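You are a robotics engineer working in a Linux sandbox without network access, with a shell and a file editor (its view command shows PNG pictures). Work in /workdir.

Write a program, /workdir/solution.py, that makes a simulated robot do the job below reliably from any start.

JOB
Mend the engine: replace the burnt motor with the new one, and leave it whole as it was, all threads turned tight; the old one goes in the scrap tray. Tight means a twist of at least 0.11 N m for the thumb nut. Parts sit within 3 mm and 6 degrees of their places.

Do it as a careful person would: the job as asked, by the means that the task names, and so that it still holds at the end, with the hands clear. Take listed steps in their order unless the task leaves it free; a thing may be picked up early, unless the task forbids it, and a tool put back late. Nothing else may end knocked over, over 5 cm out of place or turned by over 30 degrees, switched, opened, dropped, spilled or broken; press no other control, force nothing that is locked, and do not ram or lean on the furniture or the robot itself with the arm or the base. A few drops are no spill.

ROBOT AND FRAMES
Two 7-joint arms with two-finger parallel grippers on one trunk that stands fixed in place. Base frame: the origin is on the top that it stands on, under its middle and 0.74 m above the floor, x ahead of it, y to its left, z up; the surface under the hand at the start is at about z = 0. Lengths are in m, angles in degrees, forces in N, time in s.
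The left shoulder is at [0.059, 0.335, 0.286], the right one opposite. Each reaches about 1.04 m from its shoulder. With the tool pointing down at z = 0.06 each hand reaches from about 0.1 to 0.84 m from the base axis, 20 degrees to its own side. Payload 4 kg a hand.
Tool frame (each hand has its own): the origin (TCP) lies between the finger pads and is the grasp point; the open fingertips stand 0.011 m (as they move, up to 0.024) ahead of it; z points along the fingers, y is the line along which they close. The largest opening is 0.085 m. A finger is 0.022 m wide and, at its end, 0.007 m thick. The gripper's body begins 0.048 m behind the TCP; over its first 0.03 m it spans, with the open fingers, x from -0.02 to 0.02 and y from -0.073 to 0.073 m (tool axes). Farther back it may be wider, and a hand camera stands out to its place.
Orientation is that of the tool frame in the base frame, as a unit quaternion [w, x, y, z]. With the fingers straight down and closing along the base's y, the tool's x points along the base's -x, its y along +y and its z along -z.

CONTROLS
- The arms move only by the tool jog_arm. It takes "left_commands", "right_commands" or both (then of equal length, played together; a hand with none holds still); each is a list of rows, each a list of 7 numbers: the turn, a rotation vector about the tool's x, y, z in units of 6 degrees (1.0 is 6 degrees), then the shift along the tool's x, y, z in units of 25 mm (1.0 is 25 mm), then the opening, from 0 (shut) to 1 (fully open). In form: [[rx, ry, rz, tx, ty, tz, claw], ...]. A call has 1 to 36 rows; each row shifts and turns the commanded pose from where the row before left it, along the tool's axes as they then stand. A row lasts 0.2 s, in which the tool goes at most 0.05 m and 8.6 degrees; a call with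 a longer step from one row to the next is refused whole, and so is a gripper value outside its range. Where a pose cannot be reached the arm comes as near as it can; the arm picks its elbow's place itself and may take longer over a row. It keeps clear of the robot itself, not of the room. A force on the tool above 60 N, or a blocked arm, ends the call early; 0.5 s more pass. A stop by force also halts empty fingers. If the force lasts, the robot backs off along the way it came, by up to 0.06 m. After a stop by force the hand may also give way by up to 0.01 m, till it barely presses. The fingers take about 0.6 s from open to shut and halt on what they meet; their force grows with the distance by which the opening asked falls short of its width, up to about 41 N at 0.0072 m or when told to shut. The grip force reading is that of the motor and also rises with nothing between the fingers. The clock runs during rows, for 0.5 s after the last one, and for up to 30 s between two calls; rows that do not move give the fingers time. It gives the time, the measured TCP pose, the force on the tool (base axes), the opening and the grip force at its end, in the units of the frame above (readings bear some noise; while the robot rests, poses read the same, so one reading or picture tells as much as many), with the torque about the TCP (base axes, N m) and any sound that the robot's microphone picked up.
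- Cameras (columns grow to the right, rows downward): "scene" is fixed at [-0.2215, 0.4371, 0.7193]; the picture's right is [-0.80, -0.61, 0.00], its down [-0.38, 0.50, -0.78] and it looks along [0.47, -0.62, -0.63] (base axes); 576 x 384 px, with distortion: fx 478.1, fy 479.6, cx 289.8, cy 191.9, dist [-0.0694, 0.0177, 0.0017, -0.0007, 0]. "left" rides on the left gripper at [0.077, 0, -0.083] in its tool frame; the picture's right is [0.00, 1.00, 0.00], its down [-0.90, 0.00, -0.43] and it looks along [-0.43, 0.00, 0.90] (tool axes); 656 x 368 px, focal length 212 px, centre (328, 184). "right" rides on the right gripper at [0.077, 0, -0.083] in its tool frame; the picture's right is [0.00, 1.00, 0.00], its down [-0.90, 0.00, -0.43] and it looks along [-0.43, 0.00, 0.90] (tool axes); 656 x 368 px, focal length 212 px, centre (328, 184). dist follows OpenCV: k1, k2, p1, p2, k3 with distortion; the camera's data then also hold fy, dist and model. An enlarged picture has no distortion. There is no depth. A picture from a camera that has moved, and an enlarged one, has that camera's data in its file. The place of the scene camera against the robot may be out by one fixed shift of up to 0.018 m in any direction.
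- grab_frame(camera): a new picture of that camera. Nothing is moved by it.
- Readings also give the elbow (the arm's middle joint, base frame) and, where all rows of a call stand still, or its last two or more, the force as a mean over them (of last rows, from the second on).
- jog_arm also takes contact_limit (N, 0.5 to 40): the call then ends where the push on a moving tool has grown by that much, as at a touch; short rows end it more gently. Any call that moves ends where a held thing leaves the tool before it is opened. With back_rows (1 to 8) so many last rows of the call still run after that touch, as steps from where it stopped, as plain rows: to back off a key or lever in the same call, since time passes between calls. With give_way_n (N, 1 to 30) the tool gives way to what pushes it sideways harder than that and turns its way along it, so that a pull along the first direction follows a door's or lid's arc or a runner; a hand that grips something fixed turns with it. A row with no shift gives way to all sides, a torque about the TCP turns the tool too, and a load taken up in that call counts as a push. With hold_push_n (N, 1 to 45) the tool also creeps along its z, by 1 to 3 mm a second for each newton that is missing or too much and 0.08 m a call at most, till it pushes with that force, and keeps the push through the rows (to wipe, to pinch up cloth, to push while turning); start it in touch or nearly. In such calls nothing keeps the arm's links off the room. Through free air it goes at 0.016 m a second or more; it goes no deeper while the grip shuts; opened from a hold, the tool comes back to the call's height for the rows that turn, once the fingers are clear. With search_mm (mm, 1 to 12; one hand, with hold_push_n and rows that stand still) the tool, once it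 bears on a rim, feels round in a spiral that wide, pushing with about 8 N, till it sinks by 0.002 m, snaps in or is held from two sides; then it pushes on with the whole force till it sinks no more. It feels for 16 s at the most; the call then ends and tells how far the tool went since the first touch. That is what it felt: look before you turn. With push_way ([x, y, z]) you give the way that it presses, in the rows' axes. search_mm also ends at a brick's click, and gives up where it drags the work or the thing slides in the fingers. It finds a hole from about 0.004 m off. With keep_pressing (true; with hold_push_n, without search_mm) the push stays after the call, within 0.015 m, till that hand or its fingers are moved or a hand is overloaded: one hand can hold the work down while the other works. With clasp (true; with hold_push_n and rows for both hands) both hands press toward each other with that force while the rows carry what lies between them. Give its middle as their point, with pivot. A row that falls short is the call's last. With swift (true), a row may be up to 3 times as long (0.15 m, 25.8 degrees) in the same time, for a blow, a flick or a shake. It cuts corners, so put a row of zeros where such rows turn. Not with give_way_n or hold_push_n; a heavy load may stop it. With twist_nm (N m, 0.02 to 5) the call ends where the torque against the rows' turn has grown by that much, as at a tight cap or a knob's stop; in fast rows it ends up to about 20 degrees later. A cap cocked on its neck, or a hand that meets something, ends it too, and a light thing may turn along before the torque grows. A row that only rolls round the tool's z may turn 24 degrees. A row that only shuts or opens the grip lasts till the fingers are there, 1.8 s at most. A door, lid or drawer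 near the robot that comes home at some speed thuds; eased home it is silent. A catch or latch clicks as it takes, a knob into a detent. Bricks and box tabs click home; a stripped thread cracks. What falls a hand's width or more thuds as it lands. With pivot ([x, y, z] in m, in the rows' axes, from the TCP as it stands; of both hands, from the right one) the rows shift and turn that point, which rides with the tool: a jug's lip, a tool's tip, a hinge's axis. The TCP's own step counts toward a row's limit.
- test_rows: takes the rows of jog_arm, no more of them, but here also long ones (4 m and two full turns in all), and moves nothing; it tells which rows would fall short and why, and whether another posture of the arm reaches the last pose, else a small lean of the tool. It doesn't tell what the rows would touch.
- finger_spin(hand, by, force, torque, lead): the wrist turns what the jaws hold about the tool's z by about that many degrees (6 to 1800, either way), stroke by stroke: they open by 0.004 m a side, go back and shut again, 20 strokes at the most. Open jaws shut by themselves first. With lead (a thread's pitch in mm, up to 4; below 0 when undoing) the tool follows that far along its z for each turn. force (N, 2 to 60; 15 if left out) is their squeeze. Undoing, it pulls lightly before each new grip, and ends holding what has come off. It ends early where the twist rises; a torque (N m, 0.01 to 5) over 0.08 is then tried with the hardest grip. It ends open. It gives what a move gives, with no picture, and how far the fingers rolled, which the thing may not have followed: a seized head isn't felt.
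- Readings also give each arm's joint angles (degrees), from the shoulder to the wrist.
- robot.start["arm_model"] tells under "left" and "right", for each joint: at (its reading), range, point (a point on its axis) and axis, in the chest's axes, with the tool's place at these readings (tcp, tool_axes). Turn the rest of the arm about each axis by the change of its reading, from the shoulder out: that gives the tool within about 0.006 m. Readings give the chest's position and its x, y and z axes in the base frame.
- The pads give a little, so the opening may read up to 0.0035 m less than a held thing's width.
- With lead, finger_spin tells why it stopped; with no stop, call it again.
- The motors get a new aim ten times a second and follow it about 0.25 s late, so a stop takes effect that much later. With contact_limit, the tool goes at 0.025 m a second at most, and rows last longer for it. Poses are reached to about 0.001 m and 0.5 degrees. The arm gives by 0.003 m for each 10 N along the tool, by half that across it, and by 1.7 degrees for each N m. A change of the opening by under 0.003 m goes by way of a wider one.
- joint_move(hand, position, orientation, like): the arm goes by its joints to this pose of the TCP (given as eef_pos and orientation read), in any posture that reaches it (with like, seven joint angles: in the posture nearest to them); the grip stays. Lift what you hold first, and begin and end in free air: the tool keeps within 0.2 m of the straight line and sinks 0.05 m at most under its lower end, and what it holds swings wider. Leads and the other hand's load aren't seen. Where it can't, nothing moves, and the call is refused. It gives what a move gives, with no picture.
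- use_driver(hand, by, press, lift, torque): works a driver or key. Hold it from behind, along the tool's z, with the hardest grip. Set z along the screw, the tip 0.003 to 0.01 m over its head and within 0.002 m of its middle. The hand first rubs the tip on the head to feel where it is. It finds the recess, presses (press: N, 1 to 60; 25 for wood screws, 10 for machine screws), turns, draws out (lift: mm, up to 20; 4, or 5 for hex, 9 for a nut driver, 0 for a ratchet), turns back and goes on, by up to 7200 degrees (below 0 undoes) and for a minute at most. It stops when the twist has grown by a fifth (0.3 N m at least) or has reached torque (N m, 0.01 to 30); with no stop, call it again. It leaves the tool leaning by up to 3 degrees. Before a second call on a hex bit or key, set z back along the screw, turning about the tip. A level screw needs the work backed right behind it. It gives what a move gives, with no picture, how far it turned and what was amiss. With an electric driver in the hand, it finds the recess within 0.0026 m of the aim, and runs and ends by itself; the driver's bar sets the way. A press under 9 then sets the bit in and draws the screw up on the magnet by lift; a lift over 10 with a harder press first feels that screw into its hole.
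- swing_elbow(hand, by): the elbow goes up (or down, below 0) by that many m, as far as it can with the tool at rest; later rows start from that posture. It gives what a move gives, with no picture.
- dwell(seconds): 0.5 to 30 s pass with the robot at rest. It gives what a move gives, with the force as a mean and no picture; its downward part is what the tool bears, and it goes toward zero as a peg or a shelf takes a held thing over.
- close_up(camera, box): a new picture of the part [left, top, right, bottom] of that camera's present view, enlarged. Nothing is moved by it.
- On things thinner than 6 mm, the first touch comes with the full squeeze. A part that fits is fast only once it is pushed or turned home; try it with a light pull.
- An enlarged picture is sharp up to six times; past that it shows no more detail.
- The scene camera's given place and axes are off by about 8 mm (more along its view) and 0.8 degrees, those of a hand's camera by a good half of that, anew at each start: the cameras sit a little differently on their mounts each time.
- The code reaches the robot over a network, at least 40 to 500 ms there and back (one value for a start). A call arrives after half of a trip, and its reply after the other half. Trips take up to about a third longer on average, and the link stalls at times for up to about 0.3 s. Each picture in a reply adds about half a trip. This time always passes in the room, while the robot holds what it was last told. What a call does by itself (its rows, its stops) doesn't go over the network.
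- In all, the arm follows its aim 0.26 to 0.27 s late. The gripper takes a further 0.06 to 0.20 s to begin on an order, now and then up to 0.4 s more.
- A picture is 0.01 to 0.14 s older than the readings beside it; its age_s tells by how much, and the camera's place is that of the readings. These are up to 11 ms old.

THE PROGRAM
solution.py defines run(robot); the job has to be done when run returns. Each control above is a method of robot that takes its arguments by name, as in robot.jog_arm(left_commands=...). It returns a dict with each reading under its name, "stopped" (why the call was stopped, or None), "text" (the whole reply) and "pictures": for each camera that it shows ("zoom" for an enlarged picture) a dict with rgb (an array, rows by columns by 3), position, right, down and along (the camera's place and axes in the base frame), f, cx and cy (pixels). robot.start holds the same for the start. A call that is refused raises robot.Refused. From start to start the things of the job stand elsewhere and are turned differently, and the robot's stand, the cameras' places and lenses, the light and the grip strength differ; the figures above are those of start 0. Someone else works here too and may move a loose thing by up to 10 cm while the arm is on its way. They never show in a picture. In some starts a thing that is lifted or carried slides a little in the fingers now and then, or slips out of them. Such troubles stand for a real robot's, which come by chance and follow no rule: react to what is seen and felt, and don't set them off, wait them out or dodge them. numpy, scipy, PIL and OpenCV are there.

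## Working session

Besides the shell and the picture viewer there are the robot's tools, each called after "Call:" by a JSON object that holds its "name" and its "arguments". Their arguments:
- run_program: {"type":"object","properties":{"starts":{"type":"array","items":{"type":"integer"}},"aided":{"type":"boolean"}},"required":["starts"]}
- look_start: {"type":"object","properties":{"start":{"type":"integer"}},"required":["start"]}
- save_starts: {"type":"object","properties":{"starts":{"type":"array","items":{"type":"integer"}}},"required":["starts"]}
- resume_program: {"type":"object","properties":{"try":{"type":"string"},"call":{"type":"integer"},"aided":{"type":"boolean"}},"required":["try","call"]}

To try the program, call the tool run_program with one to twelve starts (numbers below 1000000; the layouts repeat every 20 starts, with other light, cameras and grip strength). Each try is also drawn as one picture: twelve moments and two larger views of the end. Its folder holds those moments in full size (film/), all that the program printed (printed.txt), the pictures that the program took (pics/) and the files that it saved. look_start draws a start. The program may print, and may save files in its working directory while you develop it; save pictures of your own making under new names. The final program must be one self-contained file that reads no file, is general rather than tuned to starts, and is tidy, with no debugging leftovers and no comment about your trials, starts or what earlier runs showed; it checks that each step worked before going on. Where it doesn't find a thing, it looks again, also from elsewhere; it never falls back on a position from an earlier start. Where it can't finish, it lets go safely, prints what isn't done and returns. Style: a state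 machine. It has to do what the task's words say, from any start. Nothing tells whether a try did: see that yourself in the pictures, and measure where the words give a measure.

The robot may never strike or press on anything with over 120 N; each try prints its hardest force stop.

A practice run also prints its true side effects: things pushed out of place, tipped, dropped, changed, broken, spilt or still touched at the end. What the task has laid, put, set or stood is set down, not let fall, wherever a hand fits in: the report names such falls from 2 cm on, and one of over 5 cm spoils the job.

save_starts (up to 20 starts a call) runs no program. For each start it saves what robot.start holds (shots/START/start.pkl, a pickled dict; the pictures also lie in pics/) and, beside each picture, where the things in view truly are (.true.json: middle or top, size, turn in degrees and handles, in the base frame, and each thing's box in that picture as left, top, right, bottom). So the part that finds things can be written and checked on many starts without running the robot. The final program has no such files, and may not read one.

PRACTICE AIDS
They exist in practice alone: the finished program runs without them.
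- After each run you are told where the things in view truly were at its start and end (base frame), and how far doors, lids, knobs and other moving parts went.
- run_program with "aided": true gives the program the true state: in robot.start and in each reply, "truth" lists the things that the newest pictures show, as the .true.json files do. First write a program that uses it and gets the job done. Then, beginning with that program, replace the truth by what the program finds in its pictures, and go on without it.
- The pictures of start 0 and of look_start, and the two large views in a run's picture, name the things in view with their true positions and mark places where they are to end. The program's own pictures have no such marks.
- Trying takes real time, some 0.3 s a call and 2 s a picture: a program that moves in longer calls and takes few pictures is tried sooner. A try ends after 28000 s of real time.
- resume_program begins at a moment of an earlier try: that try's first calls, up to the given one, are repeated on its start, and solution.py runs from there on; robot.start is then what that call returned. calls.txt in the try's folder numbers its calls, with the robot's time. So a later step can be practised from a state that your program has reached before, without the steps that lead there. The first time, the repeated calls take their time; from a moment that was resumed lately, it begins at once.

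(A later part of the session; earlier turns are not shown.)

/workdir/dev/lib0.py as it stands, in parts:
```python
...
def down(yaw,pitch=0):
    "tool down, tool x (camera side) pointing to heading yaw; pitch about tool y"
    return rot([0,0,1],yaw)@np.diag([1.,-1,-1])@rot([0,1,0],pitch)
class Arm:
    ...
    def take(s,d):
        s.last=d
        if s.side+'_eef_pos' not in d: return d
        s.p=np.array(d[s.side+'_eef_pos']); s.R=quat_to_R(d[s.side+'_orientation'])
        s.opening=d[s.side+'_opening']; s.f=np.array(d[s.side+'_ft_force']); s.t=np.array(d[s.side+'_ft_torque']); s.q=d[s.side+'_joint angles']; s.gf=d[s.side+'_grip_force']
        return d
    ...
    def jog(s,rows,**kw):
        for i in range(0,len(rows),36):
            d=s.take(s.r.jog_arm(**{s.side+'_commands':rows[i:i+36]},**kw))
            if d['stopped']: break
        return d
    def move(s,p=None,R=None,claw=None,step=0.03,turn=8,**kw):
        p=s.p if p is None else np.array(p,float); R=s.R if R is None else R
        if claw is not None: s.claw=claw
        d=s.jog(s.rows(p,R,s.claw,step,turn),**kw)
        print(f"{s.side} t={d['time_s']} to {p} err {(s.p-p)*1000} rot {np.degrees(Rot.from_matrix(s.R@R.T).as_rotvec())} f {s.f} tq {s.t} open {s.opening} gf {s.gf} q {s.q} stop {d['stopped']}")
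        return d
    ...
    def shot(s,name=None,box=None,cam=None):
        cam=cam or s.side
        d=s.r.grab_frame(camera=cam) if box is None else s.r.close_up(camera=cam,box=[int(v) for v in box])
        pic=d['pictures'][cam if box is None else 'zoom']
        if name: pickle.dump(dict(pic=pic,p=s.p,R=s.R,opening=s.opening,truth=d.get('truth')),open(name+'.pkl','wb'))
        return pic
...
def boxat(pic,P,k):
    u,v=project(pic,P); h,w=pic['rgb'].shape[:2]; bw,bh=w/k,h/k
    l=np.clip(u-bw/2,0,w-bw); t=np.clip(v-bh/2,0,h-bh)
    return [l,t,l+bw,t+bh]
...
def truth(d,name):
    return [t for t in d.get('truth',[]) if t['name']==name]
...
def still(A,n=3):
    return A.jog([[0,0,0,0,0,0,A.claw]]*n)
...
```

```bash
cd /workdir; ls runs; cat runs/005_start19/printed.txt | cut -c1-260 | head -70
```

```text
002_start19
003_start19
004_start19
005_start19
005_start6
right t=2.3 to [ 0.42 -0.3   0.38] err [-1.5  0.6  3. ] rot [ 0.2292 -0.1146  0.    ] f [-0.2 -0.4  1.5] tq [ 0.02  0.01 -0.03] open 0.0851 gf 0.1 q [-5.7, 6.6, -11.8, 85.7, 1.2, 87.7, 174.0] stop None
right t=6.8 to [ 0.3  -0.62  0.38] err [ 2.7  0.3 -1.3] rot [0.0297 0.1107 0.0929] f [ 0.1  0.  -0.4] tq [-0.04 -0.02 -0.01] open 0.0851 gf 0.0 q [-102.4, 31.2, -89.7, 82.1, 31.5, 96.6, 166.9] stop None
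left t=8.9 to [0.25 0.12 0.36] err [-0.9  1.6  1.3] rot [ 0.2854 -0.2987 -0.077 ] f [-0.3  0.   0.2] tq [0.03 0.   0.  ] open 0.0852 gf 0.0 q [-34.6, -11.2, -67.0, 99.2, -10.0, 85.2, 129.0] stop None
left t=13.8 to [ 0.18  -0.029  0.17 ] err [-1.4 -2.7  0. ] rot [0.081  0.4052 0.3242] f [ 1.  -0.5 -0.1] tq [ 0.01 -0.04 -0.02] open 0.0333 gf 0.1 q [63.1, 20.2, -10.7, 110.1, 4.3, 50.2, 13.7] stop None
still t 15.1 p [ 0.1786 -0.0314  0.1706] rot (array([-0.4051, -0.0816]), np.float64(-89.8)) f [-0.3  0.4  0.1] tq [ 0.02  0.02 -0.01] o 0.0333 gf 0.1 q [63.0, 20.0, -10.8, 110.3, 4.3, 50.1, 14.0] None
rolled t 17.6 p [ 0.18   -0.0334  0.1706] rot (array([-0.6462, -0.3482]), np.float64(133.9)) f [-0.1  0.5  0.1] tq [ 0.   -0.03  0.02] o 0.0333 gf 0.0 q [22.7, 52.3, -87.3, 108.8, 54.0, 75.9, 100.0] None
still t 19.0 p [ 0.18   -0.0331  0.1703] rot (array([-0.4506, -0.183 ]), np.float64(134.2)) f [ 0.1  0.3 -0.5] tq [-0.05 -0.01  0.  ] o 0.0333 gf 0.0 q [22.9, 52.1, -87.0, 108.8, 54.0, 75.9, 99.7] None
left t=20.6 to [ 0.18   -0.029   0.1335] err [-0.1  0.8 -0.8] rot [-0.1055  0.0446 -0.1048] f [ 0.  -0.2  0.2] tq [0.01 0.02 0.  ] open 0.0333 gf 0.1 q [24.0, 54.2, -83.1, 112.9, 58.3, 71.4, 96.4] stop None
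down t 22.0 p [ 0.1801 -0.0283  0.1332] rot (array([ 0.061 , -0.1502]), np.float64(134.2)) f [ 0.7 -0.4  0.3] tq [-0.02  0.01  0.  ] o 0.0333 gf 0.0 q [24.0, 54.2, -83.1, 112.9, 58.3, 71.4, 96.5] None
left t=22.9 to [ 0.18   -0.029   0.1335] err [ 1.3  0.6 -0.2] rot [-0.1502 -0.061   0.0007] f [-0.7  0.7 -0.5] tq [ 0.01  0.01 -0.01] open 0.0333 gf 0.0 q [23.9, 54.2, -83.1, 112.7, 58.3, 71.4, 96.6] stop None
grip 0.017 -> 0.0214 18.7 f [-0.4 -1.6 -0.1] p [ 0.1804 -0.0296  0.1331]
turned t 28.8 p [ 0.1802 -0.0295  0.1341] rot (array([ 0.1605, -0.022 ]), np.float64(74.4)) f [-0.8 -1.5 -1.5] tq [-0.05  0.03  0.01] o 0.0214 gf 18.9 q [120.4, 42.5, 76.8, 115.7, -47.7, 62.6, -95.7] None
grip 0.031 -> 0.0308 0.1 f [ 0.  -0.2  0.5] p [ 0.1805 -0.0297  0.1354]
back t 34.6 p [ 0.1802 -0.0288  0.1357] rot (array([-0.1949, -0.1663]), np.float64(134.1)) f [ 0.1 -1.1  0.7] tq [ 0.01 -0.01  0.  ] o 0.0308 gf 0.1 q [23.7, 57.0, -86.5, 112.5, 60.0, 75.0, 94.8] None
grip 0.017 -> 0.0213 18.5 f [-0.1  0.9  0. ] p [ 0.1801 -0.0286  0.1355]
turned t 40.5 p [ 0.1799 -0.0284  0.1355] rot (array([ 0.0694, -0.0913]), np.float64(74.5)) f [-1.9  2.   0.5] tq [ 0.02  0.01 -0.03] o 0.0213 gf 18.4 q [120.5, 42.1, 76.9, 115.8, -47.4, 62.5, -95.9] None
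grip 0.031 -> 0.0311 0.1 f [-0.2 -0.4  0.3] p [ 0.1801 -0.0287  0.1358]
back t 46.8 p [ 0.181  -0.0292  0.1367] rot (array([-0.135, -0.316]), np.float64(133.7)) f [-0.1  0.  -0.2] tq [-0.02  0.02  0.01] o 0.0311 gf 0.1 q [23.7, 54.7, -84.2, 112.4, 58.3, 72.4, 97.0] None
grip 0.017 -> 0.0213 18.2 f [-1.1 -1.5 -0.2] p [ 0.1799 -0.0292  0.1362]
turned t 52.6 p [ 0.1803 -0.0292  0.1367] rot (array([ 0.1163, -0.3432]), np.float64(74.3)) f [ 0.3 -1.7  0.2] tq [0.   0.09 0.03] o 0.0213 gf 18.0 q [120.9, 42.7, 78.0, 115.7, -48.1, 63.3, -94.9] None
grip 0.031 -> 0.0307 0.0 f [-0.4 -0.1  0. ] p [ 0.1809 -0.0282  0.1366]
back t 58.5 p [ 0.1805 -0.0299  0.1373] rot (array([-0.1054,  0.0449]), np.float64(133.8)) f [-0.2  0.2  0.4] tq [ 0.   -0.03  0.01] o 0.0307 gf 0.2 q [24.2, 61.2, -90.8, 111.9, 62.6, 80.4, 92.3] None
grip 0.017 -> 0.0211 18.4 f [ 1.6 -1.   0.3] p [ 0.1808 -0.0294  0.1371]
turned t 64.4 p [ 0.1803 -0.0295  0.1374] rot (array([ 0.2072, -0.2742]), np.float64(74.2)) f [-1.8 -2.  -0.2] tq [ 0.06  0.07 -0.01] o 0.0211 gf 18.7 q [120.8, 42.5, 77.8, 115.6, -47.8, 63.3, -95.1] None
grip 0.031 -> 0.0309 0.0 f [ 0.5 -0.7 -0.7] p [ 0.181  -0.0274  0.138 ]
back t 70.4 p [ 0.1808 -0.0282  0.1383] rot (array([-0.1343, -0.3163]), np.float64(134.0)) f [-0.4 -1.2  0.1] tq [-0.02  0.   -0.03] o 0.0309 gf 0.1 q [23.5, 59.9, -90.0, 112.4, 61.9, 78.6, 92.9] None
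grip 0.017 -> 0.0212 18.5 f [ 0.3 -1.  -0.2] p [ 0.18   -0.0282  0.1383]
turned t 76.2 p [ 0.1807 -0.029   0.1389] rot (array([ 0.0694, -0.0913]), np.float64(74.5)) f [ 0.3  3.2 -0.7] tq [0.02 0.   0.02] o 0.0212 gf 18.5 q [120.3, 41.1, 76.1, 115.4, -46.2, 62.1, -97.0] None
grip 0.031 -> 0.0306 0.1 f [-0.7 -1.1  0.7] p [ 0.1808 -0.0299  0.1396]
back t 82.0 p [ 0.1797 -0.029   0.1405] rot (array([-0.0894, -0.211 ]), np.float64(134.1)) f [0.1 0.1 0.6] tq [-0.03 -0.01  0.02] o 0.0306 gf 0.0 q [23.7, 54.7, -85.0, 112.1, 58.1, 73.3, 96.3] None
grip 0.017 -> 0.0211 18.8 f [ 0.4  0.9 -0.3] p [ 0.1795 -0.0287  0.1404]
turned t 88.0 p [ 0.1796 -0.0283  0.1409] rot (array([ 0.0473, -0.2517]), np.float64(74.4)) f [-2.   1.7  0.3] tq [-0.01 -0.02 -0.04] o 0.0211 gf 18.2 q [120.9, 41.6, 77.6, 115.4, -46.8, 63.1, -96.3] None
before pull t 89.6 p [ 0.1798 -0.0284  0.1409] rot (array([-0.0219, -0.1606]), np.float64(74.5)) f [-2.2  0.8  0. ] tq [0.04 0.   0.05] o 0.0211 gf 18.4 q [120.9, 41.7, 77.6, 115.4, -46.8, 63.2, -96.4] None
pull t 91.3 p [ 0.1805 -0.0285  0.1412] rot (array([-0.0913, -0.0692]), np.float64(74.3)) f [-1.6  1.8 -2.4] tq [0.02 0.06 0.07] o 0.0211 gf 18.6 q [120.6, 41.6, 77.4, 115.3, -46.7, 63.3, -96.2] None
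[{'name': 'thumb nut', 'centre': [0.18, 0.066, 0.114], 'size': [0.022, 0.022, 0.016], 'yaw': -90.0, 'tilt': 0, 'foot_top_z': [0.106, 0.122]}, {'name': 'thumb nut', 'centre': [0.18, -0.03, 0.118], 'size': [0.022, 0.022, 0.016], 'yaw': -91.0, 'tilt': 0, 'foot_to
grip 0.031 -> 0.0308 0.0 f [ 0.3 -0.2  0. ] p [ 0.181  -0.0291  0.141 ]
back t 98.5 p [ 0.18   -0.0291  0.1402] rot (array([-0.029 , -0.3614]), np.float64(133.9)) f [-0.3  0.8 -0.9] tq [ 0.04  0.02 -0.03] o 0.0308 gf 0.0 q [23.6, 60.0, -90.5, 112.3, 62.1, 79.1, 92.6] None
grip 0.017 -> 0.0213 18.7 f [-0.8 -2.6  0.2] p [ 0.1795 -0.0298  0.1402]
turned t 104.2 p [ 0.1802 -0.0289  0.1414] rot (array([ 0.2298, -0.1137]), np.float64(74.2)) f [-0.1 -1.8 -4.3] tq [-0.03  0.05  0.03] o 0.0213 gf 18.6 q [121.4, 42.8, 79.0, 115.3, -47.6, 64.2, -95.2] None
before pull t 105.8 p [ 0.1802 -0.0292  0.1411] rot (array([ 0.2296, -0.1138]), np.float64(74.2)) f [-0.4 -1.5 -4.6] tq [ 0.   -0.05 -0.02] o 0.0213 gf 18.7 q [121.5, 42.8, 79.0, 115.3, -47.6, 64.1, -95.2] None
pull t 107.6 p [ 0.1803 -0.0286  0.1418] rot (array([ 0.321 , -0.0447]), np.float64(74.2)) f [-1.1  0.  -6. ] tq [0.   0.   0.02] o 0.0213 gf 18.0 q [121.5, 42.7, 79.1, 115.3, -47.5, 64.2, -95.2] None
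[{'name': 'thumb nut', 'centre': [0.18, 0.067, 0.114], 'size': [0.022, 0.022, 0.016], 'yaw': -90.0, 'tilt': 0, 'foot_top_z': [0.106, 0.122]}, {'name': 'thumb nut', 'centre': [0.18, -0.029, 0.12], 'size': [0.022, 0.022, 0.016], 'yaw': -151.0, 'tilt': 0, 'foot_t
grip 0.031 -> 0.0308 0.0 f [ 1.1  0.9 -0.4] p [ 0.1805 -0.0293  0.1409]
back t 116.2 p [ 0.1802 -0.0282  0.1429] rot (array([-0.0446, -0.1056]), np.float64(134.2)) f [0.4 0.5 0.5] tq [-0.05  0.03  0.01] o 0.0308 gf 0.0 q [23.6, 53.5, -84.1, 111.9, 56.9, 72.5, 97.5] None
grip 0.017 -> 0.0212 18.3 f [-0.8 -2.9 -0.3] p [ 0.1797 -0.0288  0.1428]
turned t 122.0 p [ 0.1803 -0.0286  0.1439] rot (array([0.2519, 0.0467]), np.float64(74.2)) f [1.5 1.2 0. ] tq [ 0.02 -0.03  0.01] o 0.0212 gf 18.7 q [120.4, 39.9, 75.6, 115.0, -44.6, 61.9, -98.3] None
before pull t 123.6 p [ 0.1803 -0.0286  0.1436] rot (array([ 0.1604, -0.0226]), np.float64(74.0)) f [-0.4 -0.1 -0.2] tq [0.   0.01 0.  ] o 0.0212 gf 18.8 q [120.3, 39.8, 75.4, 115.0, -44.6, 61.7, -98.1] None
pull t 125.3 p [ 0.1803 -0.0286  0.1444] rot (array([ 0.0689, -0.0915]), np.float64(74.0)) f [ 0.3 -1.   0.3] tq [ 0.01 -0.01  0.03] o 0.0212 gf 18.3 q [120.4, 39.7, 75.5, 115.0, -44.5, 61.9, -98.2] None
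[{'name': 'thumb nut', 'centre': [0.18, 0.066, 0.114], 'size': [0.022, 0.022, 0.016], 'yaw': -90.0, 'tilt': 0, 'foot_top_z': [0.106, 0.122]}, {'name': 'thumb nut', 'centre': [0.18, -0.03, 0.121], 'size': [0.022, 0.022, 0.016], 'yaw': 148.0, 'tilt': 0, 'foot_to
grip 0.0 -> 0.0212 35.8 f [ 0.1  0.  -0.2] p [ 0.1803 -0.0286  0.1443]
left t=128.5 to [ 0.1803 -0.0286  0.1643] err [-1.  -0.3 -0.6] rot [ 0.0689 -0.0915  0.0001] f [ 0.   0.1 -1.5] tq [0.01 0.   0.02] open 0.0212 gf 37.0 q [122.1, 38.0, 77.7, 113.4, -41.9, 64.2, -100.4] stop None
left t=129.4 to [ 0.1793 -0.0289  0.1937] err [-0.8  0.1 -1.7] rot [0. 0. 0.] f [ 0.3 -0.5 -0.8] tq [0.   0.   0.02] open 0.0212 gf 36.4 q [124.4, 35.7, 80.6, 110.9, -38.4, 67.6, -103.2] stop None
left t=134.8 to [ 0.1785 -0.0288  0.192 ] err [1.6 0.3 3.1] rot [0. 0. 0.] f [-0.5  0.6  0. ] tq [-0.03  0.02 -0.01] open 0.0212 gf 36.0 q [99.8, 18.9, 37.1, 109.7, -13.7, 55.8, 33.5] stop None
left t=137.5 to [0.29 0.2  0.2 ] err [-1.2 -0.6  0.7] rot [ 0.1621 -0.      0.1621] f [-0.8  0.  -1.4] tq [ 0.03 -0.03 -0.01] open 0.0212 gf 36.7 q [75.0, 1.8, 47.6, 127.3, -1.7, 51.5, 63.4] stop None
left t=139.7 to [0.36 0.37 0.2 ] err [ 1.2  1.1 -2.3] rot [-0.1623  0.1619  0.0002] f [-0.3  1.2 -1.2] tq [-0.01  0.    0.04] open 0.0212 gf 36.8 q [45.5, 12.0, 63.1, 121.9, -13.3, 53.4, 115.0] stop None
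left t=141.7 to [0.36   0.37   0.0395] err [-0.4  3.   1.6] rot [ 0.0002 -0.1621 -0.    ] f [ 0.6 -0.3  0.1] tq [-0.03 -0.04 -0.02] open 0.0212 gf 36.5 q [18.5, 33.4, 36.4, 133.9, -48.0, 26.0, 147.8] stop None
left t=143.5 to [0.36   0.37   0.0235] err [0.5 0.2 8.4] rot [0. 0. 0.] f [ 0.2  0.2 -0.2] tq [ 0.01 -0.02  0.03] open 0.0212 gf 37.4 q [17.9, 34.9, 34.9, 134.0, -51.1, 24.8, 150.1] stop stopped in row 5 (left hand): the force on the tool changed by as much as
grip 0.0352 -> 0.0354 0.1 f [ 0.1 -0.2 -0.9] p [0.3605 0.3702 0.0318]
left t=146.3 to [0.3605 0.3702 0.0718] err [-0.8 -2.2  1.1] rot [-0.1621 -0.0002 -0.    ] f [-0.3  0.2  0.5] tq [0.04 0.02 0.01] open 0.0357 gf 0.0 q [25.5, 29.1, 44.1, 132.7, -39.7, 31.9, 139.8] stop None
    {'name': 'new motor', 'centre': [0.147, 0.247, 0.022], 'size': [0.064, 0.024, 0.026], 'yaw': 109.0, 'tilt': 0, 'foot_top_z': [0.009, 0.035]}
    {'name': 'engine body', 'centre': [0.18, 0.051, 0.085], 'size': [0.206, 0.056, 0.084], 'yaw': -90.0, 'tilt': 0, 'foot_top_z': [0.043, 0.127]}
    {'name': 'thumb nut', 'centre': [0.18, 0.066, 0.114], 'size': [0.022, 0.022, 0.016], 'yaw': -90.0, 'tilt': 0, 'foot_top_z': [0.106, 0.122]}
    {'name': 'thumb nut', 'centre': [0.361, 0.372, 0.008], 'size': [0.022, 0.022, 0.016], 'yaw': -15.0, 'tilt': 0, 'foot_top_z': [0.0, 0.016]}
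    {'name': 'scrap tray inside', 'top': [0.18, -0.13, 0.013], 'size': [0.084, 0.102], 'yaw': -90.0}
    {'name': 'engine leaflet', 'centre': [0.41, 0.05, 0.133], 'size': [0.42, 0.193, 0.265], 'yaw': -89.0, 'tilt': 0, 'foot_top_z': [0.0, 0.265]}
    {'name': 'engine chassis', 'centre': [0.18, 0.049, 0.062], 'size': [0.226, 0.056, 0.106], 'yaw': -90.0, 'tilt': 0, 'foot_top_z': [0.009, 0.115]}
    {'name': 'service board', 'centre': [0.18, 0.05, 0.011], 'size': [0.47, 0.15, 0.021], 'yaw': -90.0, 'tilt': 0, 'foot_top_z': [0.0, 0.021]}
left t=148.4 to [0.36 0.37 0.2 ] err [ 0.6 -1.7 -0.7] rot [ 0.0002 -0.1621  0.    ] f [ 0.1  0.5 -0.5] tq [ 0.   -0.01 -0.01] open 0.0357 gf 0.2 q [45.8, 11.2, 62.4, 122.0, -12.4, 53.3, 113.4] stop None
left t=150.6 to [0.29 0.2  0.2 ] err [-0.9  2.7  0.4] rot [ 0.1621 -0.      0.1621] f [-0.3 -0.2 -0.3] tq [ 0.06 -0.03  0.01] open 0.0357 gf 0.2 q [73.8, 1.7, 46.6, 127.5, -1.3, 51.4, 63.5] stop None
left t=152.6 to [0.18  0.067 0.17 ] err [1.1 0.6 0.5] rot [ 0.081   0.081  -0.1621] f [-0.4 -0.7 -0.4] tq [-0.02  0.06  0.02] open 0.0332 gf 0.1 q [96.5, 9.7, 36.4, 126.6, -8.1, 45.9, 35.3] stop None
```

```bash
cd /workdir; grep -v "^    {" runs/005_start19/printed.txt | tail -32 | cut -c1-280; echo; grep -v "^    {" runs/005_start6/printed.txt | tail -26 | head -14| cut -c1-280; ls -l --time-style=full-iso runs/005_start19/printed.txt runs/005_start6/printed.txt runs/005_start*/calls.txt; grep "'size': \[0.022" runs/005_start19/printed.txt | grep '^\[' | cut -c130-
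```

```text
back t 288.3 p [0.1795 0.0664 0.1455] rot (array([-0.273 , -0.1745]), np.float64(155.2)) f [-0.9  0.1  0.4] tq [ 0.01 -0.01 -0.02] o 0.0308 gf 0.1 q [9.1, 47.3, -90.5, 126.6, 53.1, 66.2, 76.9] None
grip 0.0 -> 0.0221 38.0 f [2.1 3.1 1.6] p [0.1806 0.0686 0.1454]
left t=290.8 to [0.1806 0.0686 0.1654] err [ -0.2   0.1 -20. ] rot [-0.112   0.0243  0.0001] f [-0.2  0.1  0.3] tq [ 0.04  0.06 -0.02] open 0.0221 gf 38.2 q [9.0, 47.1, -90.3, 126.7, 52.9, 66.3, 76.8] stop stopped in row 2 (left hand): the force on the tool changed by as much as 
left t=291.8 to [0.1804 0.0687 0.1754] err [-0.2 -2.9  3.6] rot [0. 0. 0.] f [-1.2 -1.6 -0.4] tq [0.08 0.03 0.01] open 0.0221 gf 37.5 q [6.5, 44.8, -95.1, 123.0, 48.0, 70.6, 80.4] stop None
left t=296.0 to [0.1802 0.0658 0.179 ] err [-1.   1.6 -3.8] rot [-0.081   0.081  -0.1621] f [-0.4 -0.2  0.1] tq [0.   0.   0.03] open 0.0221 gf 37.6 q [12.3, 19.4, -65.3, 124.0, 23.1, 49.9, -1.5] stop None
left t=298.0 to [0.29 0.2  0.2 ] err [-1.6  2.   0.8] rot [-0.081 -0.081  0.081] f [0.7 0.6 0.1] tq [0.05 0.03 0.  ] open 0.0221 gf 37.9 q [-40.8, 16.4, -82.2, 124.9, 20.2, 54.4, 36.7] stop None
left t=300.5 to [0.36 0.43 0.2 ] err [ 1.7 -1.2  0.4] rot [ 0.081  -0.081   0.0812] f [ 0.6 -0.2  0.1] tq [ 0.   -0.02 -0.01] open 0.0221 gf 38.0 q [-76.1, 32.3, -82.8, 116.7, 36.3, 63.8, 66.5] stop None
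left t=302.5 to [0.36   0.43   0.0395] err [ 0.2 -0.1 -1.1] rot [0. 0. 0.] f [ 0.  -0.8 -0.9] tq [ 0.02 -0.01  0.01] open 0.0221 gf 37.8 q [-56.3, 45.4, -54.5, 129.3, 64.4, 40.0, 43.8] stop None
left t=303.9 to [0.36   0.43   0.0235] err [ 0.3  0.  12.8] rot [0. 0. 0.] f [-0.8  0.4  0.1] tq [-0.01  0.01 -0.04] open 0.0221 gf 38.0 q [-56.0, 45.7, -54.0, 129.4, 64.9, 39.7, 43.3] stop stopped in row 4 (left hand): the force on the tool changed by as much as was asked; the c
grip 0.0361 -> 0.0356 0.1 f [ 0.  -0.5  0.1] p [0.3603 0.43   0.0363]
left t=306.9 to [0.3603 0.43   0.0763] err [-0.6  0.5 -1.1] rot [ 0.0001  0.0001 -0.0811] f [ 0.1  0.2 -0.5] tq [0.   0.03 0.01] open 0.0356 gf 0.0 q [-60.9, 41.4, -61.0, 127.7, 55.8, 44.4, 51.0] stop None
left t=309.1 to [0.36 0.43 0.2 ] err [ 1.8 -0.9  1.4] rot [ 0.0811 -0.2432  0.0812] f [ 0.1 -0.8 -0.1] tq [-0.02  0.05  0.  ] open 0.0356 gf 0.0 q [-76.3, 31.1, -82.0, 116.8, 35.2, 62.9, 68.0] stop None
left t=311.6 to [0.29 0.2  0.2 ] err [-2.2  0.2  1.1] rot [0.     0.     0.1621] f [ 0.2 -0.7 -0.3] tq [ 0.04 -0.04 -0.01] open 0.0356 gf 0.1 q [-39.7, 15.6, -80.7, 124.8, 19.0, 54.1, 37.7] stop None
left t=313.8 to [0.18 0.05 0.2 ] err [-0.7  0.7 -1.2] rot [-0.1621  0.3242 -0.1621] f [ 0.4 -0.3  0.4] tq [-0.02 -0.02 -0.01] open 0.0649 gf 0.1 q [12.8, 18.6, -66.2, 119.0, 20.6, 55.0, 0.3] stop None
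left t=315.6 to [0.18 0.05 0.13] err [ 2.8 -0.5 -2.3] rot [ 0.2431 -0.081  -0.1621] f [0.4 0.4 0.1] tq [0.01 0.02 0.03] open 0.0649 gf 0.0 q [24.3, 27.0, -55.6, 125.4, 33.0, 43.8, -11.8] stop None
left t=316.9 to [0.18  0.05  0.105] err [ 3.1 -0.6 18.9] rot [ 0.1621 -0.1621 -0.1621] f [ 0.3 -0.5  1.2] tq [ 0.   -0.03 -0.02] open 0.0655 gf 0.4 q [25.1, 27.2, -54.7, 125.9, 33.8, 42.9, -12.6] stop stopped in row 1 (left hand): the force on the tool changed by as much as was a
left t=317.9 to [0.18  0.05  0.105] err [ 5.6 -1.3 14.1] rot [-0.     -2.4308  0.8103] f [13.6  4.7 30.1] tq [ 0.4  -1.13  0.  ] open 0.0704 gf 16.4 q [28.5, 26.6, -51.9, 127.0, 36.3, 41.3, -16.7] stop None
free t 319.8 p [0.1855 0.0485 0.1192] rot (array([2.3479, 0.2563]), np.float64(-89.3)) f [13.2  2.6 29. ] tq [ 0.36 -1.09 -0.07] o 0.0698 gf 15.8 q [28.4, 26.7, -52.0, 126.8, 36.1, 41.6, -16.4] None
grip 0 -> 0.0187 0.1 f [ 0.2  1.  13.9] p [0.1927 0.0471 0.1333]
gripped t 323.1 p [0.1925 0.0467 0.1357] rot (array([4.8566, 0.186 ]), np.float64(-89.4)) f [ 2.4  2.1 23.1] tq [ 0.31 -0.3  -0.03] o 0.0099 gf 37.7 q [28.3, 24.0, -52.8, 125.6, 35.2, 44.1, -15.7] None
left t=324.9 to [0.1925 0.0467 0.1557] err [ -1.2  -0.9 -15.7] rot [-0.3244  0.8111 -0.0939] f [-1.4  0.   6. ] tq [0.04 0.01 0.02] open 0.0 gf 30.4 q [26.9, 23.7, -53.9, 125.2, 33.7, 44.6, -13.9] stop stopped in row 3 (left hand): the force on the tool changed by as much as was 
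lifted t 326.8 p [0.1913 0.0471 0.1394] rot (array([ 3.6437, -0.0655]), np.float64(-89.5)) f [-0.3 -1.5  4.4] tq [0.03 0.02 0.02] o 0.0 gf 30.1 q [26.2, 23.8, -54.1, 125.2, 33.4, 44.5, -13.2] None
left t=328.8 to [0.18  0.05  0.195] err [ 0.5  0.  -1.5] rot [0. 0. 0.] f [ 0.2  0.7 -0.2] tq [ 0.04 -0.01  0.  ] open 0.0 gf 30.8 q [18.7, 16.5, -61.9, 120.7, 22.9, 52.9, -4.2] stop None
lifted t 330.8 p [0.1804 0.0499 0.1933] rot (array([3.7241, 0.0158]), np.float64(-89.5)) f [0.5 0.3 0.1] tq [-0.01 -0.04  0.01] o 0.0 gf 30.7 q [18.8, 16.5, -61.8, 120.7, 23.0, 53.0, -4.2] None
left t=333.3 to [0.29 0.2  0.2 ] err [ 0.  -0.2  2.7] rot [-0.4052 -0.081   0.1621] f [ 0.3 -0.1 -0.2] tq [0.01 0.04 0.02] open 0.0 gf 30.2 q [-35.2, 9.8, -70.6, 124.5, 11.3, 52.4, 47.7] stop None
left t=336.5 to [0.44 0.47 0.2 ] err [ 1.   4.  -0.1] rot [ 0.0812 -0.0809  0.0003] f [-0.2  0.   0.4] tq [-0.03  0.   -0.01] open 0.0 gf 29.9 q [-59.0, 30.8, -56.1, 101.9, 28.2, 62.6, 83.1] stop None
left t=338.2 to [0.44  0.47  0.072] err [ 1.7 -2.3 -2.4] rot [0. 0. 0.] f [ 0.3  0.1 -0.4] tq [-0.01  0.01  0.  ] open 0.0 gf 30.9 q [-49.4, 41.5, -43.5, 111.7, 41.1, 43.4, 71.5] stop None
left t=340.2 to [0.44  0.47  0.058] err [-2.6 -1.4  1.1] rot [ 0.0812 -0.0809  0.0003] f [-0.2  0.6  1.1] tq [0.   0.01 0.  ] open 0.0 gf 30.8 q [-49.1, 42.2, -42.2, 113.0, 42.5, 41.4, 70.5] stop None
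grip 0.065 -> 0.0655 0.1 f [ 0.1 -0.5  0. ] p [0.4373 0.4686 0.0591]
left t=343.6 to [0.44 0.47 0.2 ] err [ 1.5 -1.7 -0.4] rot [ 0.0002 -0.1621  0.0003] f [ 0.7 -0.9  0.9] tq [ 0.    0.06 -0.01] open 0.0655 gf 0.0 q [-58.2, 30.2, -55.6, 102.4, 27.8, 62.1, 82.6] stop None
left t=346.9 to [0.29 0.2  0.2 ] err [-0.6  2.9  1.5] rot [0.1619 0.1623 0.0002] f [0.2 0.1 0.4] tq [-0.07  0.04  0.  ] open 0.0655 gf 0.1 q [-34.5, 8.9, -69.1, 125.0, 10.6, 52.0, 49.0] stop None
left t=349.3 to [0.18 0.02 0.2 ] err [ 0.3  0.4 -0.3] rot [0. 0. 0.] f [-0.4  0.1  0.6] tq [-0.01  0.    0.01] open 0.0655 gf 0.1 q [22.5, 20.6, -59.2, 114.7, 21.6, 56.3, -2.6] stop None

left t=308.3 to [0.36 0.33 0.2 ] err [-0.1  1.4  2.1] rot [0. 0. 0.] f [ 0.4 -0.4 -0.7] tq [0.02 0.01 0.  ] open 0.0209 gf 39.3 q [65.7, 19.3, 84.1, 122.2, -22.9, 58.1, -122.6] stop None
left t=311.0 to [0.36   0.33   0.0395] err [2.5 1.8 1.8] rot [ 0.085  -0.138   0.0001] f [-0.2 -0.3 -0.5] tq [ 0.   -0.04  0.  ] open 0.0209 gf 39.0 q [35.1, 37.7, 50.0, 134.1, -57.8, 33.7, -92.3] stop None
left t=313.1 to [0.36   0.33   0.0235] err [-0.9 -2.2  7.8] rot [-0.085   0.138  -0.0001] f [-0.6  0.1  0.6] tq [-0.02  0.01 -0.02] open 0.0209 gf 39.1 q [34.2, 38.7, 47.6, 135.0, -61.1, 32.0, -90.0] stop stopped in row 7 (left hand): the force on the tool changed by as much as w
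grip 0.0349 -> 0.0352 0.0 f [ 0.2 -0.4  0.3] p [0.3591 0.3278 0.0313]
left t=316.7 to [0.3591 0.3278 0.0713] err [-0.7  0.8  0.3] rot [0. 0. 0.] f [-1.2 -0.3 -0.1] tq [-0.02  0.01  0.01] open 0.0352 gf 0.1 q [40.8, 33.5, 56.5, 133.4, -49.1, 37.6, -100.0] stop None
left t=318.8 to [0.36 0.33 0.2 ] err [-1.2  0.8 -0.6] rot [0. 0. 0.] f [ 0.3 -0.9  0.3] tq [-0.03  0.   -0.01] open 0.0352 gf 0.1 q [65.0, 18.1, 82.1, 122.7, -21.8, 56.8, -124.3] stop None
left t=322.1 to [0.29 0.2  0.2 ] err [12.3 21.5 -0.6] rot [  0.3257  -0.     -19.3775] f [-0.2  0.9  0.9] tq [ 0.   -0.02  0.01] open 0.0352 gf 0.0 q [68.7, 78.6, 139.2, 127.3, -46.6, 117.8, -175.4] stop None
left t=323.6 to [ 0.18 -0.05  0.2 ] err [121.1 271.2  -0.5] rot [  0.0814   0.0814 -19.3776] f [0.2 0.1 0.6] tq [-0.02 -0.02 -0.03] open 0.0653 gf 0.0 q [68.8, 78.4, 139.2, 127.3, -46.4, 117.8, -175.4] stop None
left t=324.9 to [ 0.18 -0.05  0.13] err [119.5 269.9  68.6] rot [ -0.2443  -0.4071 -19.3775] f [ 0.   0.6 -0.6] tq [ 0.   -0.03 -0.03] open 0.0653 gf 0.1 q [69.0, 78.3, 139.4, 128.0, -46.4, 117.7, -175.2] stop None
left t=325.8 to [ 0.18  -0.05   0.105] err [117.3 269.4  92.4] rot [ -0.1628  -0.3257 -19.3775] f [0.  0.3 0.6] tq [ 0.01  0.03 -0.03] open 0.0653 gf 0.0 q [69.3, 78.4, 139.5, 128.3, -46.1, 117.6, -175.1] stop None
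left t=326.7 to [ 0.18  -0.05   0.105] err [116.6 268.8  91.5] rot [ -0.1628  -0.3257 -19.3775] f [ 0.2 -0.6  0.1] tq [0.03 0.02 0.01] open 0.0653 gf 0.0 q [69.4, 78.6, 139.6, 128.5, -46.2, 117.6, -175.1] stop None
free t 328.6 p [0.2967 0.2188 0.1965] rot (array([ 0.2922, -0.2143]), np.float64(-109.4)) f [-0.7 -0.9  0.7] tq [-0.01 -0.04 -0.01] o 0.0653 gf 0.1 q [69.4, 78.6, 139.6, 128.5, -46.2, 117.6, -175.1] None
grip 0 -> 0.0 30.9 f [-0.1  0.5  0.4] p [0.2964 0.2186 0.1964]
gripped t 331.7 p [0.2964 0.2186 0.1964] rot (array([ 0.3585, -0.3078]), np.float64(-109.4)) f [ 0.2 -0.5 -0.1] tq [ 0.   -0.01  0.01] o 0.0 gf 30.6 q [69.5, 78.6, 139.6, 128.5, -46.1, 117.6, -175.1] None
-rw-r--r-- 1 agent agent  3138 1970-01-01 00:00:00.000000000 +0000 runs/005_start19/calls.txt
-rw-r--r-- 1 agent agent 31344 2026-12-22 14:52:39.887015699 +0000 runs/005_start19/printed.txt
-rw-r--r-- 1 agent agent  3242 1970-01-01 00:00:00.000000000 +0000 runs/005_start6/calls.txt
-rw-r--r-- 1 agent agent 31784 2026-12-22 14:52:42.399015805 +0000 runs/005_start6/printed.txt
06, 0.122]}, {'name': 'thumb nut', 'centre': [0.18, -0.03, 0.118], 'size': [0.022, 0.022, 0.016], 'yaw': -91.0, 'tilt': 0, 'foot_top_z': [0.11, 0.126]}]
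06, 0.122]}, {'name': 'thumb nut', 'centre': [0.18, -0.029, 0.12], 'size': [0.022, 0.022, 0.016], 'yaw': -151.0, 'tilt': 0, 'foot_top_z': [0.112, 0.128]}]
06, 0.122]}, {'name': 'thumb nut', 'centre': [0.18, -0.03, 0.121], 'size': [0.022, 0.022, 0.016], 'yaw': 148.0, 'tilt': 0, 'foot_top_z': [0.113, 0.129]}]
111, 0.128]}, {'name': 'thumb nut', 'centre': [0.361, 0.372, 0.008], 'size': [0.022, 0.022, 0.016], 'yaw': -15.0, 'tilt': 0, 'foot_top_z': [0.0, 0.016]}]
111, 0.127]}, {'name': 'thumb nut', 'centre': [0.361, 0.372, 0.008], 'size': [0.022, 0.022, 0.016], 'yaw': -15.0, 'tilt': 0, 'foot_top_z': [0.0, 0.016]}]
13, 0.13]}, {'name': 'thumb nut', 'centre': [0.361, 0.372, 0.008], 'size': [0.022, 0.022, 0.016], 'yaw': -15.0, 'tilt': 0, 'foot_top_z': [0.0, 0.016]}]
14, 0.13]}, {'name': 'thumb nut', 'centre': [0.361, 0.372, 0.008], 'size': [0.022, 0.022, 0.016], 'yaw': -15.0, 'tilt': 0, 'foot_top_z': [0.0, 0.016]}]
```

View /workdir/runs/005_start19/film.png

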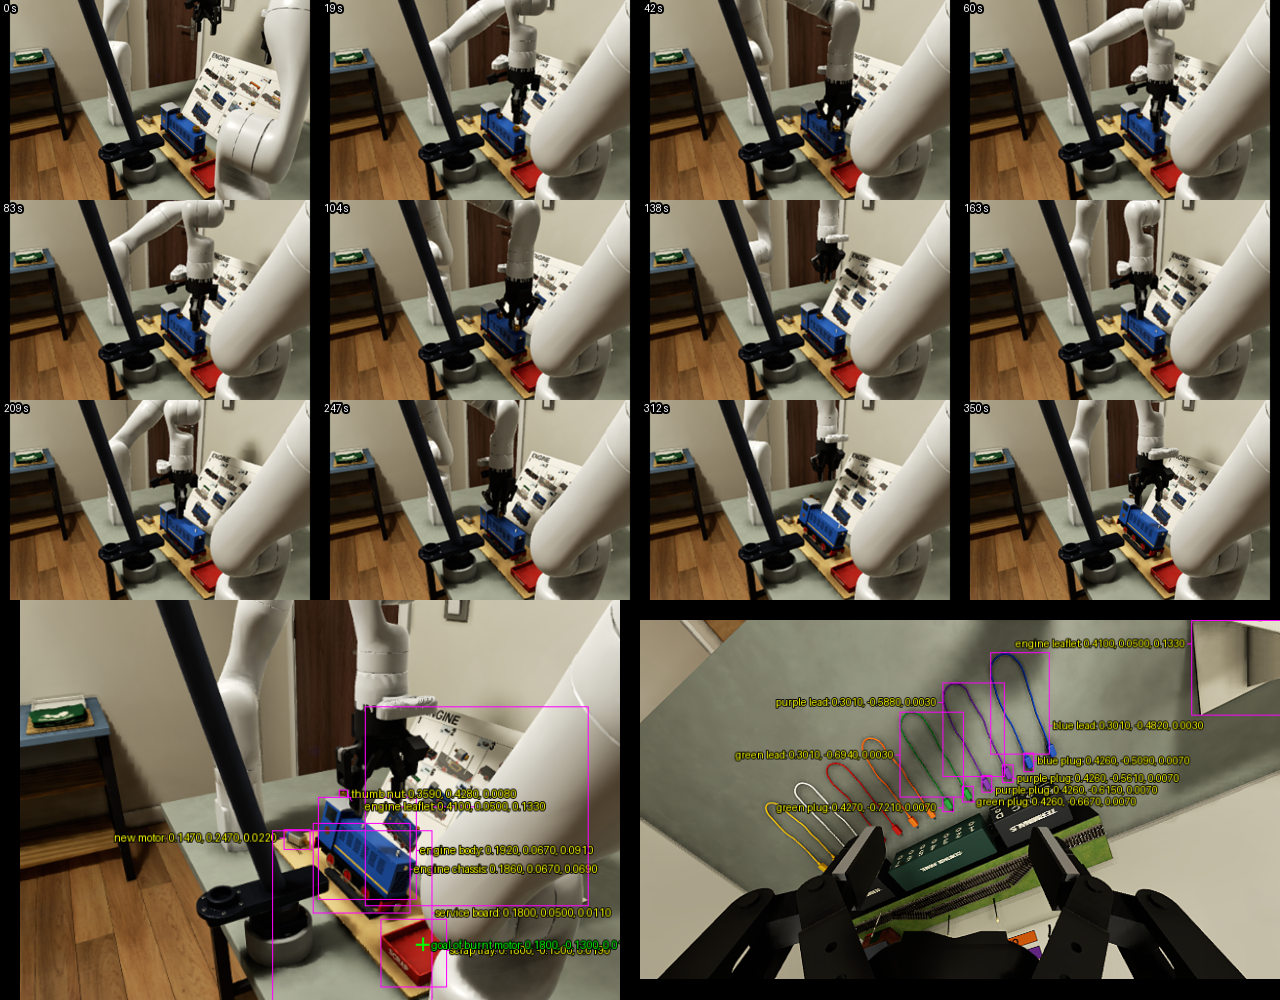

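```bash
cd /workdir; cat > dev/e4.py <<'E'
def run(robot):
    L=Arm(robot,'left')
    y0=truth(robot.start,'scrap tray inside')[0]['top'][1]+0.18
    Rr=Arm(robot,'right'); Rr.move([0.4,-0.35,0.38]); L.take(Rr.last)
    L.move([0.25,0.12,0.36],down(200))
    L.move([0.18,y0,0.17],down(270)); 
    pic=L.shot(); box=boxat(pic,[0.18,y0-0.079,0.122],3.5)
    k=0
    def rec(tag):
        nonlocal k
        p=L.shot('p%02d'%k,box); k+=1
        print(tag,L.last['time_s'],L.p*1000,L.last['left_orientation'],p['position']*1000,p['along'],p['right'],L.q)
    for i in range(4): still(L,1); rec('zero')
    for i in range(2): L.take(robot.dwell(seconds=0.5)); rec('dwell')
    for s in (1,1,1,-1,-1,-1):
        L.jog([[0,0,0,0,s*0.5/25,0,1]]); rec('x%+d'%s)
    for s in (1,1,-1,-1):
        L.jog([[0,0,0,0,0,s*5/25,1]]); rec('z%+d'%s)
    for s in (1,-1,1,-1):
        L.jog([[0,0,0,0,0,-s*30/25,1]]*2); rec('Z%+d'%s)
    for i in range(3): L.jog([[0,0,0,0,0,0,0.4+0.3*(i%2)]]); rec('grip')
E
cat dev/lib0.py dev/e4.py > solution.py
```

```text
(no output)
```

Call:
{"name": "run_program", "arguments": {"starts": [5], "aided": true}}

```text
start 5: the program ran to its end; ended at 39 s after 50 calls; force stops 0; side effects: none; picture: runs/006_start5/film.png
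truly, at the start (base frame, m): new motor middle [0.192, 0.224, 0.022], turned -173.0 degrees; engine body middle [0.18, 0.002, 0.085], turned -90.0 degrees; thumb nut middle [0.18, 0.017, 0.114], turned -90.0 degrees; thumb nut middle [0.18, -0.079, 0.114], turned -90.0 degrees; scrap tray inside top [0.18, -0.18, 0.013], turned -90.0 degrees; engine leaflet middle [0.449, -0.035, 0.133], turned -84.0 degrees; scrap tray middle [0.18, -0.18, 0.019], turned -90.0 degrees; engine chassis middle [0.18, 0.0, 0.062], turned -90.0 degrees; service board middle [0.18, 0.0, 0.011], turned -90.0 degrees
truly, at the end (base frame, m): new motor middle [0.192, 0.224, 0.022], turned -173.0 degrees; engine body middle [0.18, 0.002, 0.085], turned -90.0 degrees; thumb nut middle [0.18, 0.017, 0.114], turned -90.0 degrees; thumb nut middle [0.18, -0.079, 0.114], turned -90.0 degrees; scrap tray inside top [0.18, -0.18, 0.013], turned -90.0 degrees; engine chassis middle [0.18, 0.0, 0.062], turned -90.0 degrees; service board middle [0.18, 0.0, 0.011], turned -90.0 degrees; scrap tray middle [0.18, -0.18, 0.019], turned -90.0 degrees; engine leaflet middle [0.449, -0.035, 0.133], turned -84.0 degrees; blue plug middle [0.426, -0.505, 0.007], turned -90.0 degrees; blue plug middle [0.426, -0.559, 0.007], turned -90.0 degrees; blue lead middle [0.301, -0.532, 0.003]
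7  0.0028] [57.8, 16.9, -15.1, 115.7, 5.7, 48.0, 14.3]
x-1 20.0 [179.7   1.  170.1] [-0.002, -0.705, 0.71, -0.001] [178.9 -76.1 253.1] [-0.0002  0.4276 -0.9039] [-1.      0.0066  0.0032] [57.5, 16.9, -15.1, 115.6, 5.6, 48.0, 14.6]
x-1 21.3 [179.5   1.  170.1] [-0.002, -0.705, 0.71, -0.001] [178.8 -76.1 253.1] [ 0.      0.4276 -0.9039] [-1.      0.0068  0.0032] [57.6, 16.9, -15.1, 115.6, 5.7, 48.0, 14.6]
x-1 22.6 [180.3   0.2 169. ] [-0.002, -0.705, 0.71, -0.001] [179.7 -76.3 252.2] [ 0.0002  0.4278 -0.9039] [-1.      0.0067  0.003 ] [57.6, 17.1, -15.1, 115.6, 5.7, 47.8, 14.6]
z+1 23.8 [179.4   0.9 164.9] [-0.001, -0.705, 0.71, 0.0] [178.7 -76.  248. ] [ 0.0001  0.4276 -0.9039] [-1.      0.0066  0.0029] [57.7, 17.5, -15.0, 116.1, 5.9, 47.0, 14.3]
z+1 24.9 [179.5   0.9 158.8] [-0.001, -0.705, 0.71, 0.0] [178.6 -76.2 242.3] [-0.0002  0.4284 -0.9036] [-1.      0.0065  0.0033] [57.8, 18.2, -14.9, 116.6, 6.2, 46.0, 14.0]
z-1 26.2 [180.3  -0.1 164.2] [-0.002, -0.705, 0.71, -0.001] [179.6 -76.8 247.5] [ 0.0004  0.427  -0.9043] [-1.      0.0066  0.0028] [57.6, 17.6, -15.1, 116.0, 6.0, 46.9, 14.3]
z-1 27.4 [179.7  -0.2 169.5] [-0.002, -0.705, 0.71, -0.001] [179.1 -76.9 252.9] [ 0.0002  0.4279 -0.9039] [-1.      0.0065  0.0029] [57.5, 17.1, -15.2, 115.5, 5.8, 48.0, 14.5]
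Z+1 28.9 [179.8  -0.6 230.1] [-0.002, -0.705, 0.71, -0.001] [179.2 -77.4 313.5] [ 0.0002  0.4272 -0.9042] [-1.      0.0065  0.0028] [56.1, 11.7, -16.3, 109.1, 3.6, 59.5, 16.5]
Z-1 30.5 [180.7   0.5 169.2] [0.0, -0.705, 0.71, -0.001] [179.6 -76.6 252.5] [ 0.0036  0.4286 -0.9035] [-1.      0.0063 -0.001 ] [57.0, 17.2, -15.8, 115.5, 6.3, 48.0, 14.0]
Z+1 31.9 [179.3   0.1 228.3] [-0.001, -0.705, 0.71, -0.003] [178.5 -76.8 311.5] [ 0.0034  0.4273 -0.9042] [-1.     0.006 -0.001] [55.7, 11.7, -17.0, 109.5, 4.0, 59.0, 16.0]
Z-1 33.4 [179.2   0.8 168.9] [0.001, -0.705, 0.71, -0.001] [177.9 -76.4 252.4] [ 0.0034  0.4291 -0.9032] [-1.      0.0069 -0.0006] [56.7, 17.2, -16.5, 115.6, 6.6, 48.0, 13.4]
grip 35.0 [179.1   0.8 169.4] [0.0, -0.705, 0.71, -0.001] [178.  -76.3 252.6] [ 0.0035  0.4285 -0.9035] [-1.      0.0066 -0.0007] [56.7, 17.1, -16.6, 115.7, 6.6, 47.9, 13.4]
grip 36.7 [179.1   0.8 169.4] [0.0, -0.705, 0.71, -0.001] [178.  -76.3 252.6] [ 0.0035  0.4285 -0.9035] [-1.      0.0066 -0.0007] [56.7, 17.1, -16.6, 115.7, 6.6, 47.9, 13.4]
grip 38.3 [179.1   0.8 169.4] [0.0, -0.705, 0.71, -0.001] [178.  -76.3 252.6] [ 0.0035  0.4284 -0.9036] [-1.      0.0066 -0.0007] [56.7, 17.1, -16.6, 115.7, 6.6, 47.9, 13.4]
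```

```bash
cd /workdir; cat > dev/a4.py <<'E'
import pickle,glob,numpy as np,cv2
from scipy.spatial.transform import Rotation as Rot
np.set_printoptions(precision=2,suppress=True)
for f in sorted(glob.glob('runs/006_start5/p??.pkl')):
    d=pickle.load(open(f,'rb')); pic=d['pic']; im=pic['rgb'].astype(int)
    m=((im[...,0]-im[...,2])>25).astype(np.uint8)
    m=cv2.morphologyEx(m,cv2.MORPH_OPEN,np.ones((5,5)))
    n,lab,st,ce=cv2.connectedComponentsWithStats(m)
    i=min((j for j in range(1,n) if st[j,4]>1000),key=lambda j:abs(ce[j][0]-328))
    c=max(cv2.findContours((lab==i).astype(np.uint8),0,1)[0],key=len); M=cv2.moments(c); u,v=M['m10']/M['m00']+.5,M['m01']/M['m00']+.5
    r=pic['along']+pic['right']*(u-pic['cx'])/pic['f']+pic['down']*(v-pic['cy'])/pic['f']
    P=pic['position']+r*(0.122-pic['position'][2])/r[2]
    print(f[-7:],d['p']*1000,np.degrees(Rot.from_matrix(d['R']@np.array([[0,-1,0],[-1,0,0],[0,0,-1.]]).T).as_rotvec()),round(u,1),round(v,1),P*1000, (d['R'].T@(pic['position']-d['p']))*1000)
E
python3 dev/a4.py; cut -c1-20 runs/006_start5/printed.txt | tr '\n' ';'
```

```text
p00.pkl [180.2   1.5 169.4] [-0.24  0.08 -0.4 ] 326.1 116.7 [180.65 -88.49 122.  ] [ 77.05   0.27 -82.67]
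p01.pkl [180.2   1.5 169.3] [-0.24  0.08 -0.4 ] 326.0 116.5 [180.65 -88.51 122.  ] [ 77.06   0.27 -82.77]
p02.pkl [180.2   1.5 169.3] [-0.24  0.08 -0.4 ] 325.9 116.6 [180.66 -88.5  122.  ] [ 77.06   0.27 -82.77]
p03.pkl [180.2   1.5 169.3] [-0.24  0.08 -0.4 ] 325.8 116.6 [180.68 -88.5  122.  ] [ 77.06   0.27 -82.77]
p04.pkl [180.2   1.5 169.3] [-0.24  0.08 -0.4 ] 325.9 116.5 [180.66 -88.5  122.  ] [ 77.06   0.27 -82.77]
p05.pkl [180.2   1.5 169.3] [-0.24  0.08 -0.4 ] 326.0 116.5 [180.65 -88.51 122.  ] [ 77.06   0.27 -82.77]
p06.pkl [180.2   1.5 169.3] [-0.24  0.08 -0.4 ] 325.8 116.5 [180.68 -88.5  122.  ] [ 77.06   0.27 -82.77]
p07.pkl [179.4   0.7 169.2] [-0.24  0.08 -0.4 ] 321.3 122.8 [180.79 -88.37 122.  ] [ 76.95   0.07 -82.87]
p08.pkl [178.    0.8 170.1] [-0.24  0.08 -0.4 ] 311.7 125.1 [180.8 -88.5 122. ] [ 77.35   0.17 -82.87]
p09.pkl [179.7   1.  170.1] [-0.24  0.08 -0.4 ] 322.1 123.4 [180.62 -88.57 122.  ] [ 77.46   0.37 -82.67]
p10.pkl [179.5   1.  170.1] [-0.24  0.08 -0.4 ] 321.4 123.2 [180.65 -88.6  122.  ] [ 77.45   0.27 -82.67]
p11.pkl [180.3   0.2 169. ] [-0.24  0.08 -0.4 ] 327.2 126.9 [180.7  -88.19 122.  ] [ 76.85   0.18 -82.87]
p12.pkl [179.4   0.9 164.9] [-0.08  0.08 -0.4 ] 320.5 119.7 [180.63 -88.46 122.  ] [ 77.02   0.27 -82.99]
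p13.pkl [179.5   0.9 158.8] [-0.08  0.08 -0.4 ] 319.9 115.4 [180.49 -88.51 122.  ] [ 77.22   0.47 -83.39]
p14.pkl [180.3  -0.1 164.2] [-0.24  0.08 -0.4 ] 326.5 125.6 [180.69 -88.55 122.  ] [ 77.06   0.27 -82.97]
p15.pkl [179.7  -0.2 169.5] [-0.24  0.08 -0.4 ] 324.1 131.2 [180.59 -88.28 122.  ] [ 77.06   0.17 -83.07]
p16.pkl [179.8  -0.6 230.1] [-0.24  0.08 -0.4 ] 327.2 160.3 [180.77 -88.46 122.  ] [ 77.16   0.17 -83.07]
p17.pkl [180.7   0.5 169.2] [-0.08 -0.08 -0.4 ] 329.1 127.4 [180.82 -88.34 122.  ] [ 77.22   0.44 -83.19]
p18.pkl [179.3   0.1 228.3] [-0.32 -0.16 -0.4 ] 327.9 156.2 [180.6  -88.53 122.  ] [ 77.37   0.02 -82.77]
p19.pkl [179.2   0.8 168.9] [ 0.   -0.16 -0.4 ] 318.9 124.1 [180.59 -88.5  122.  ] [ 77.21   0.52 -83.5 ]
p20.pkl [179.1   0.8 169.4] [-0.08 -0.08 -0.4 ] 319.4 124.1 [180.66 -88.51 122.  ] [ 77.22   0.44 -83.09]
p21.pkl [179.1   0.8 169.4] [-0.08 -0.08 -0.4 ] 319.4 124.1 [180.66 -88.51 122.  ] [ 77.22   0.44 -83.09]
p22.pkl [179.1   0.8 169.4] [-0.08 -0.08 -0.4 ] 319.4 124.1 [180.65 -88.52 122.  ] [ 77.22   0.44 -83.09]
right t=2.3 to [ 0.4;left t=4.4 to [0.25 ;left t=7.0 to [0.18 ;zero 8.2 [180.2   1.;zero 9.5 [180.2   1.;zero 10.7 [180.2   1;zero 12.0 [180.2   1;dwell 13.5 [180.2   ;dwell 15.1 [180.2   ;x+1 16.3 [180.2   1.;x+1 17.6 [179.4   0.;x+1 18.8 [178.    0.;x-1 20.0 [179.7   1.;x-1 21.3 [179.5   1.;x-1 22.6 [180.3   0.;z+1 23.8 [179.4   0.;z+1 24.9 [179.5   0.;z-1 26.2 [180.3  -0.;z-1 27.4 [179.7  -0.;Z+1 28.9 [179.8  -0.;Z-1 30.5 [180.7   0.;Z+1 31.9 [179.3   0.;Z-1 33.4 [179.2   0.;grip 35.0 [179.1   0;grip 36.7 [179.1   0;grip 38.3 [179.1   0;
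```

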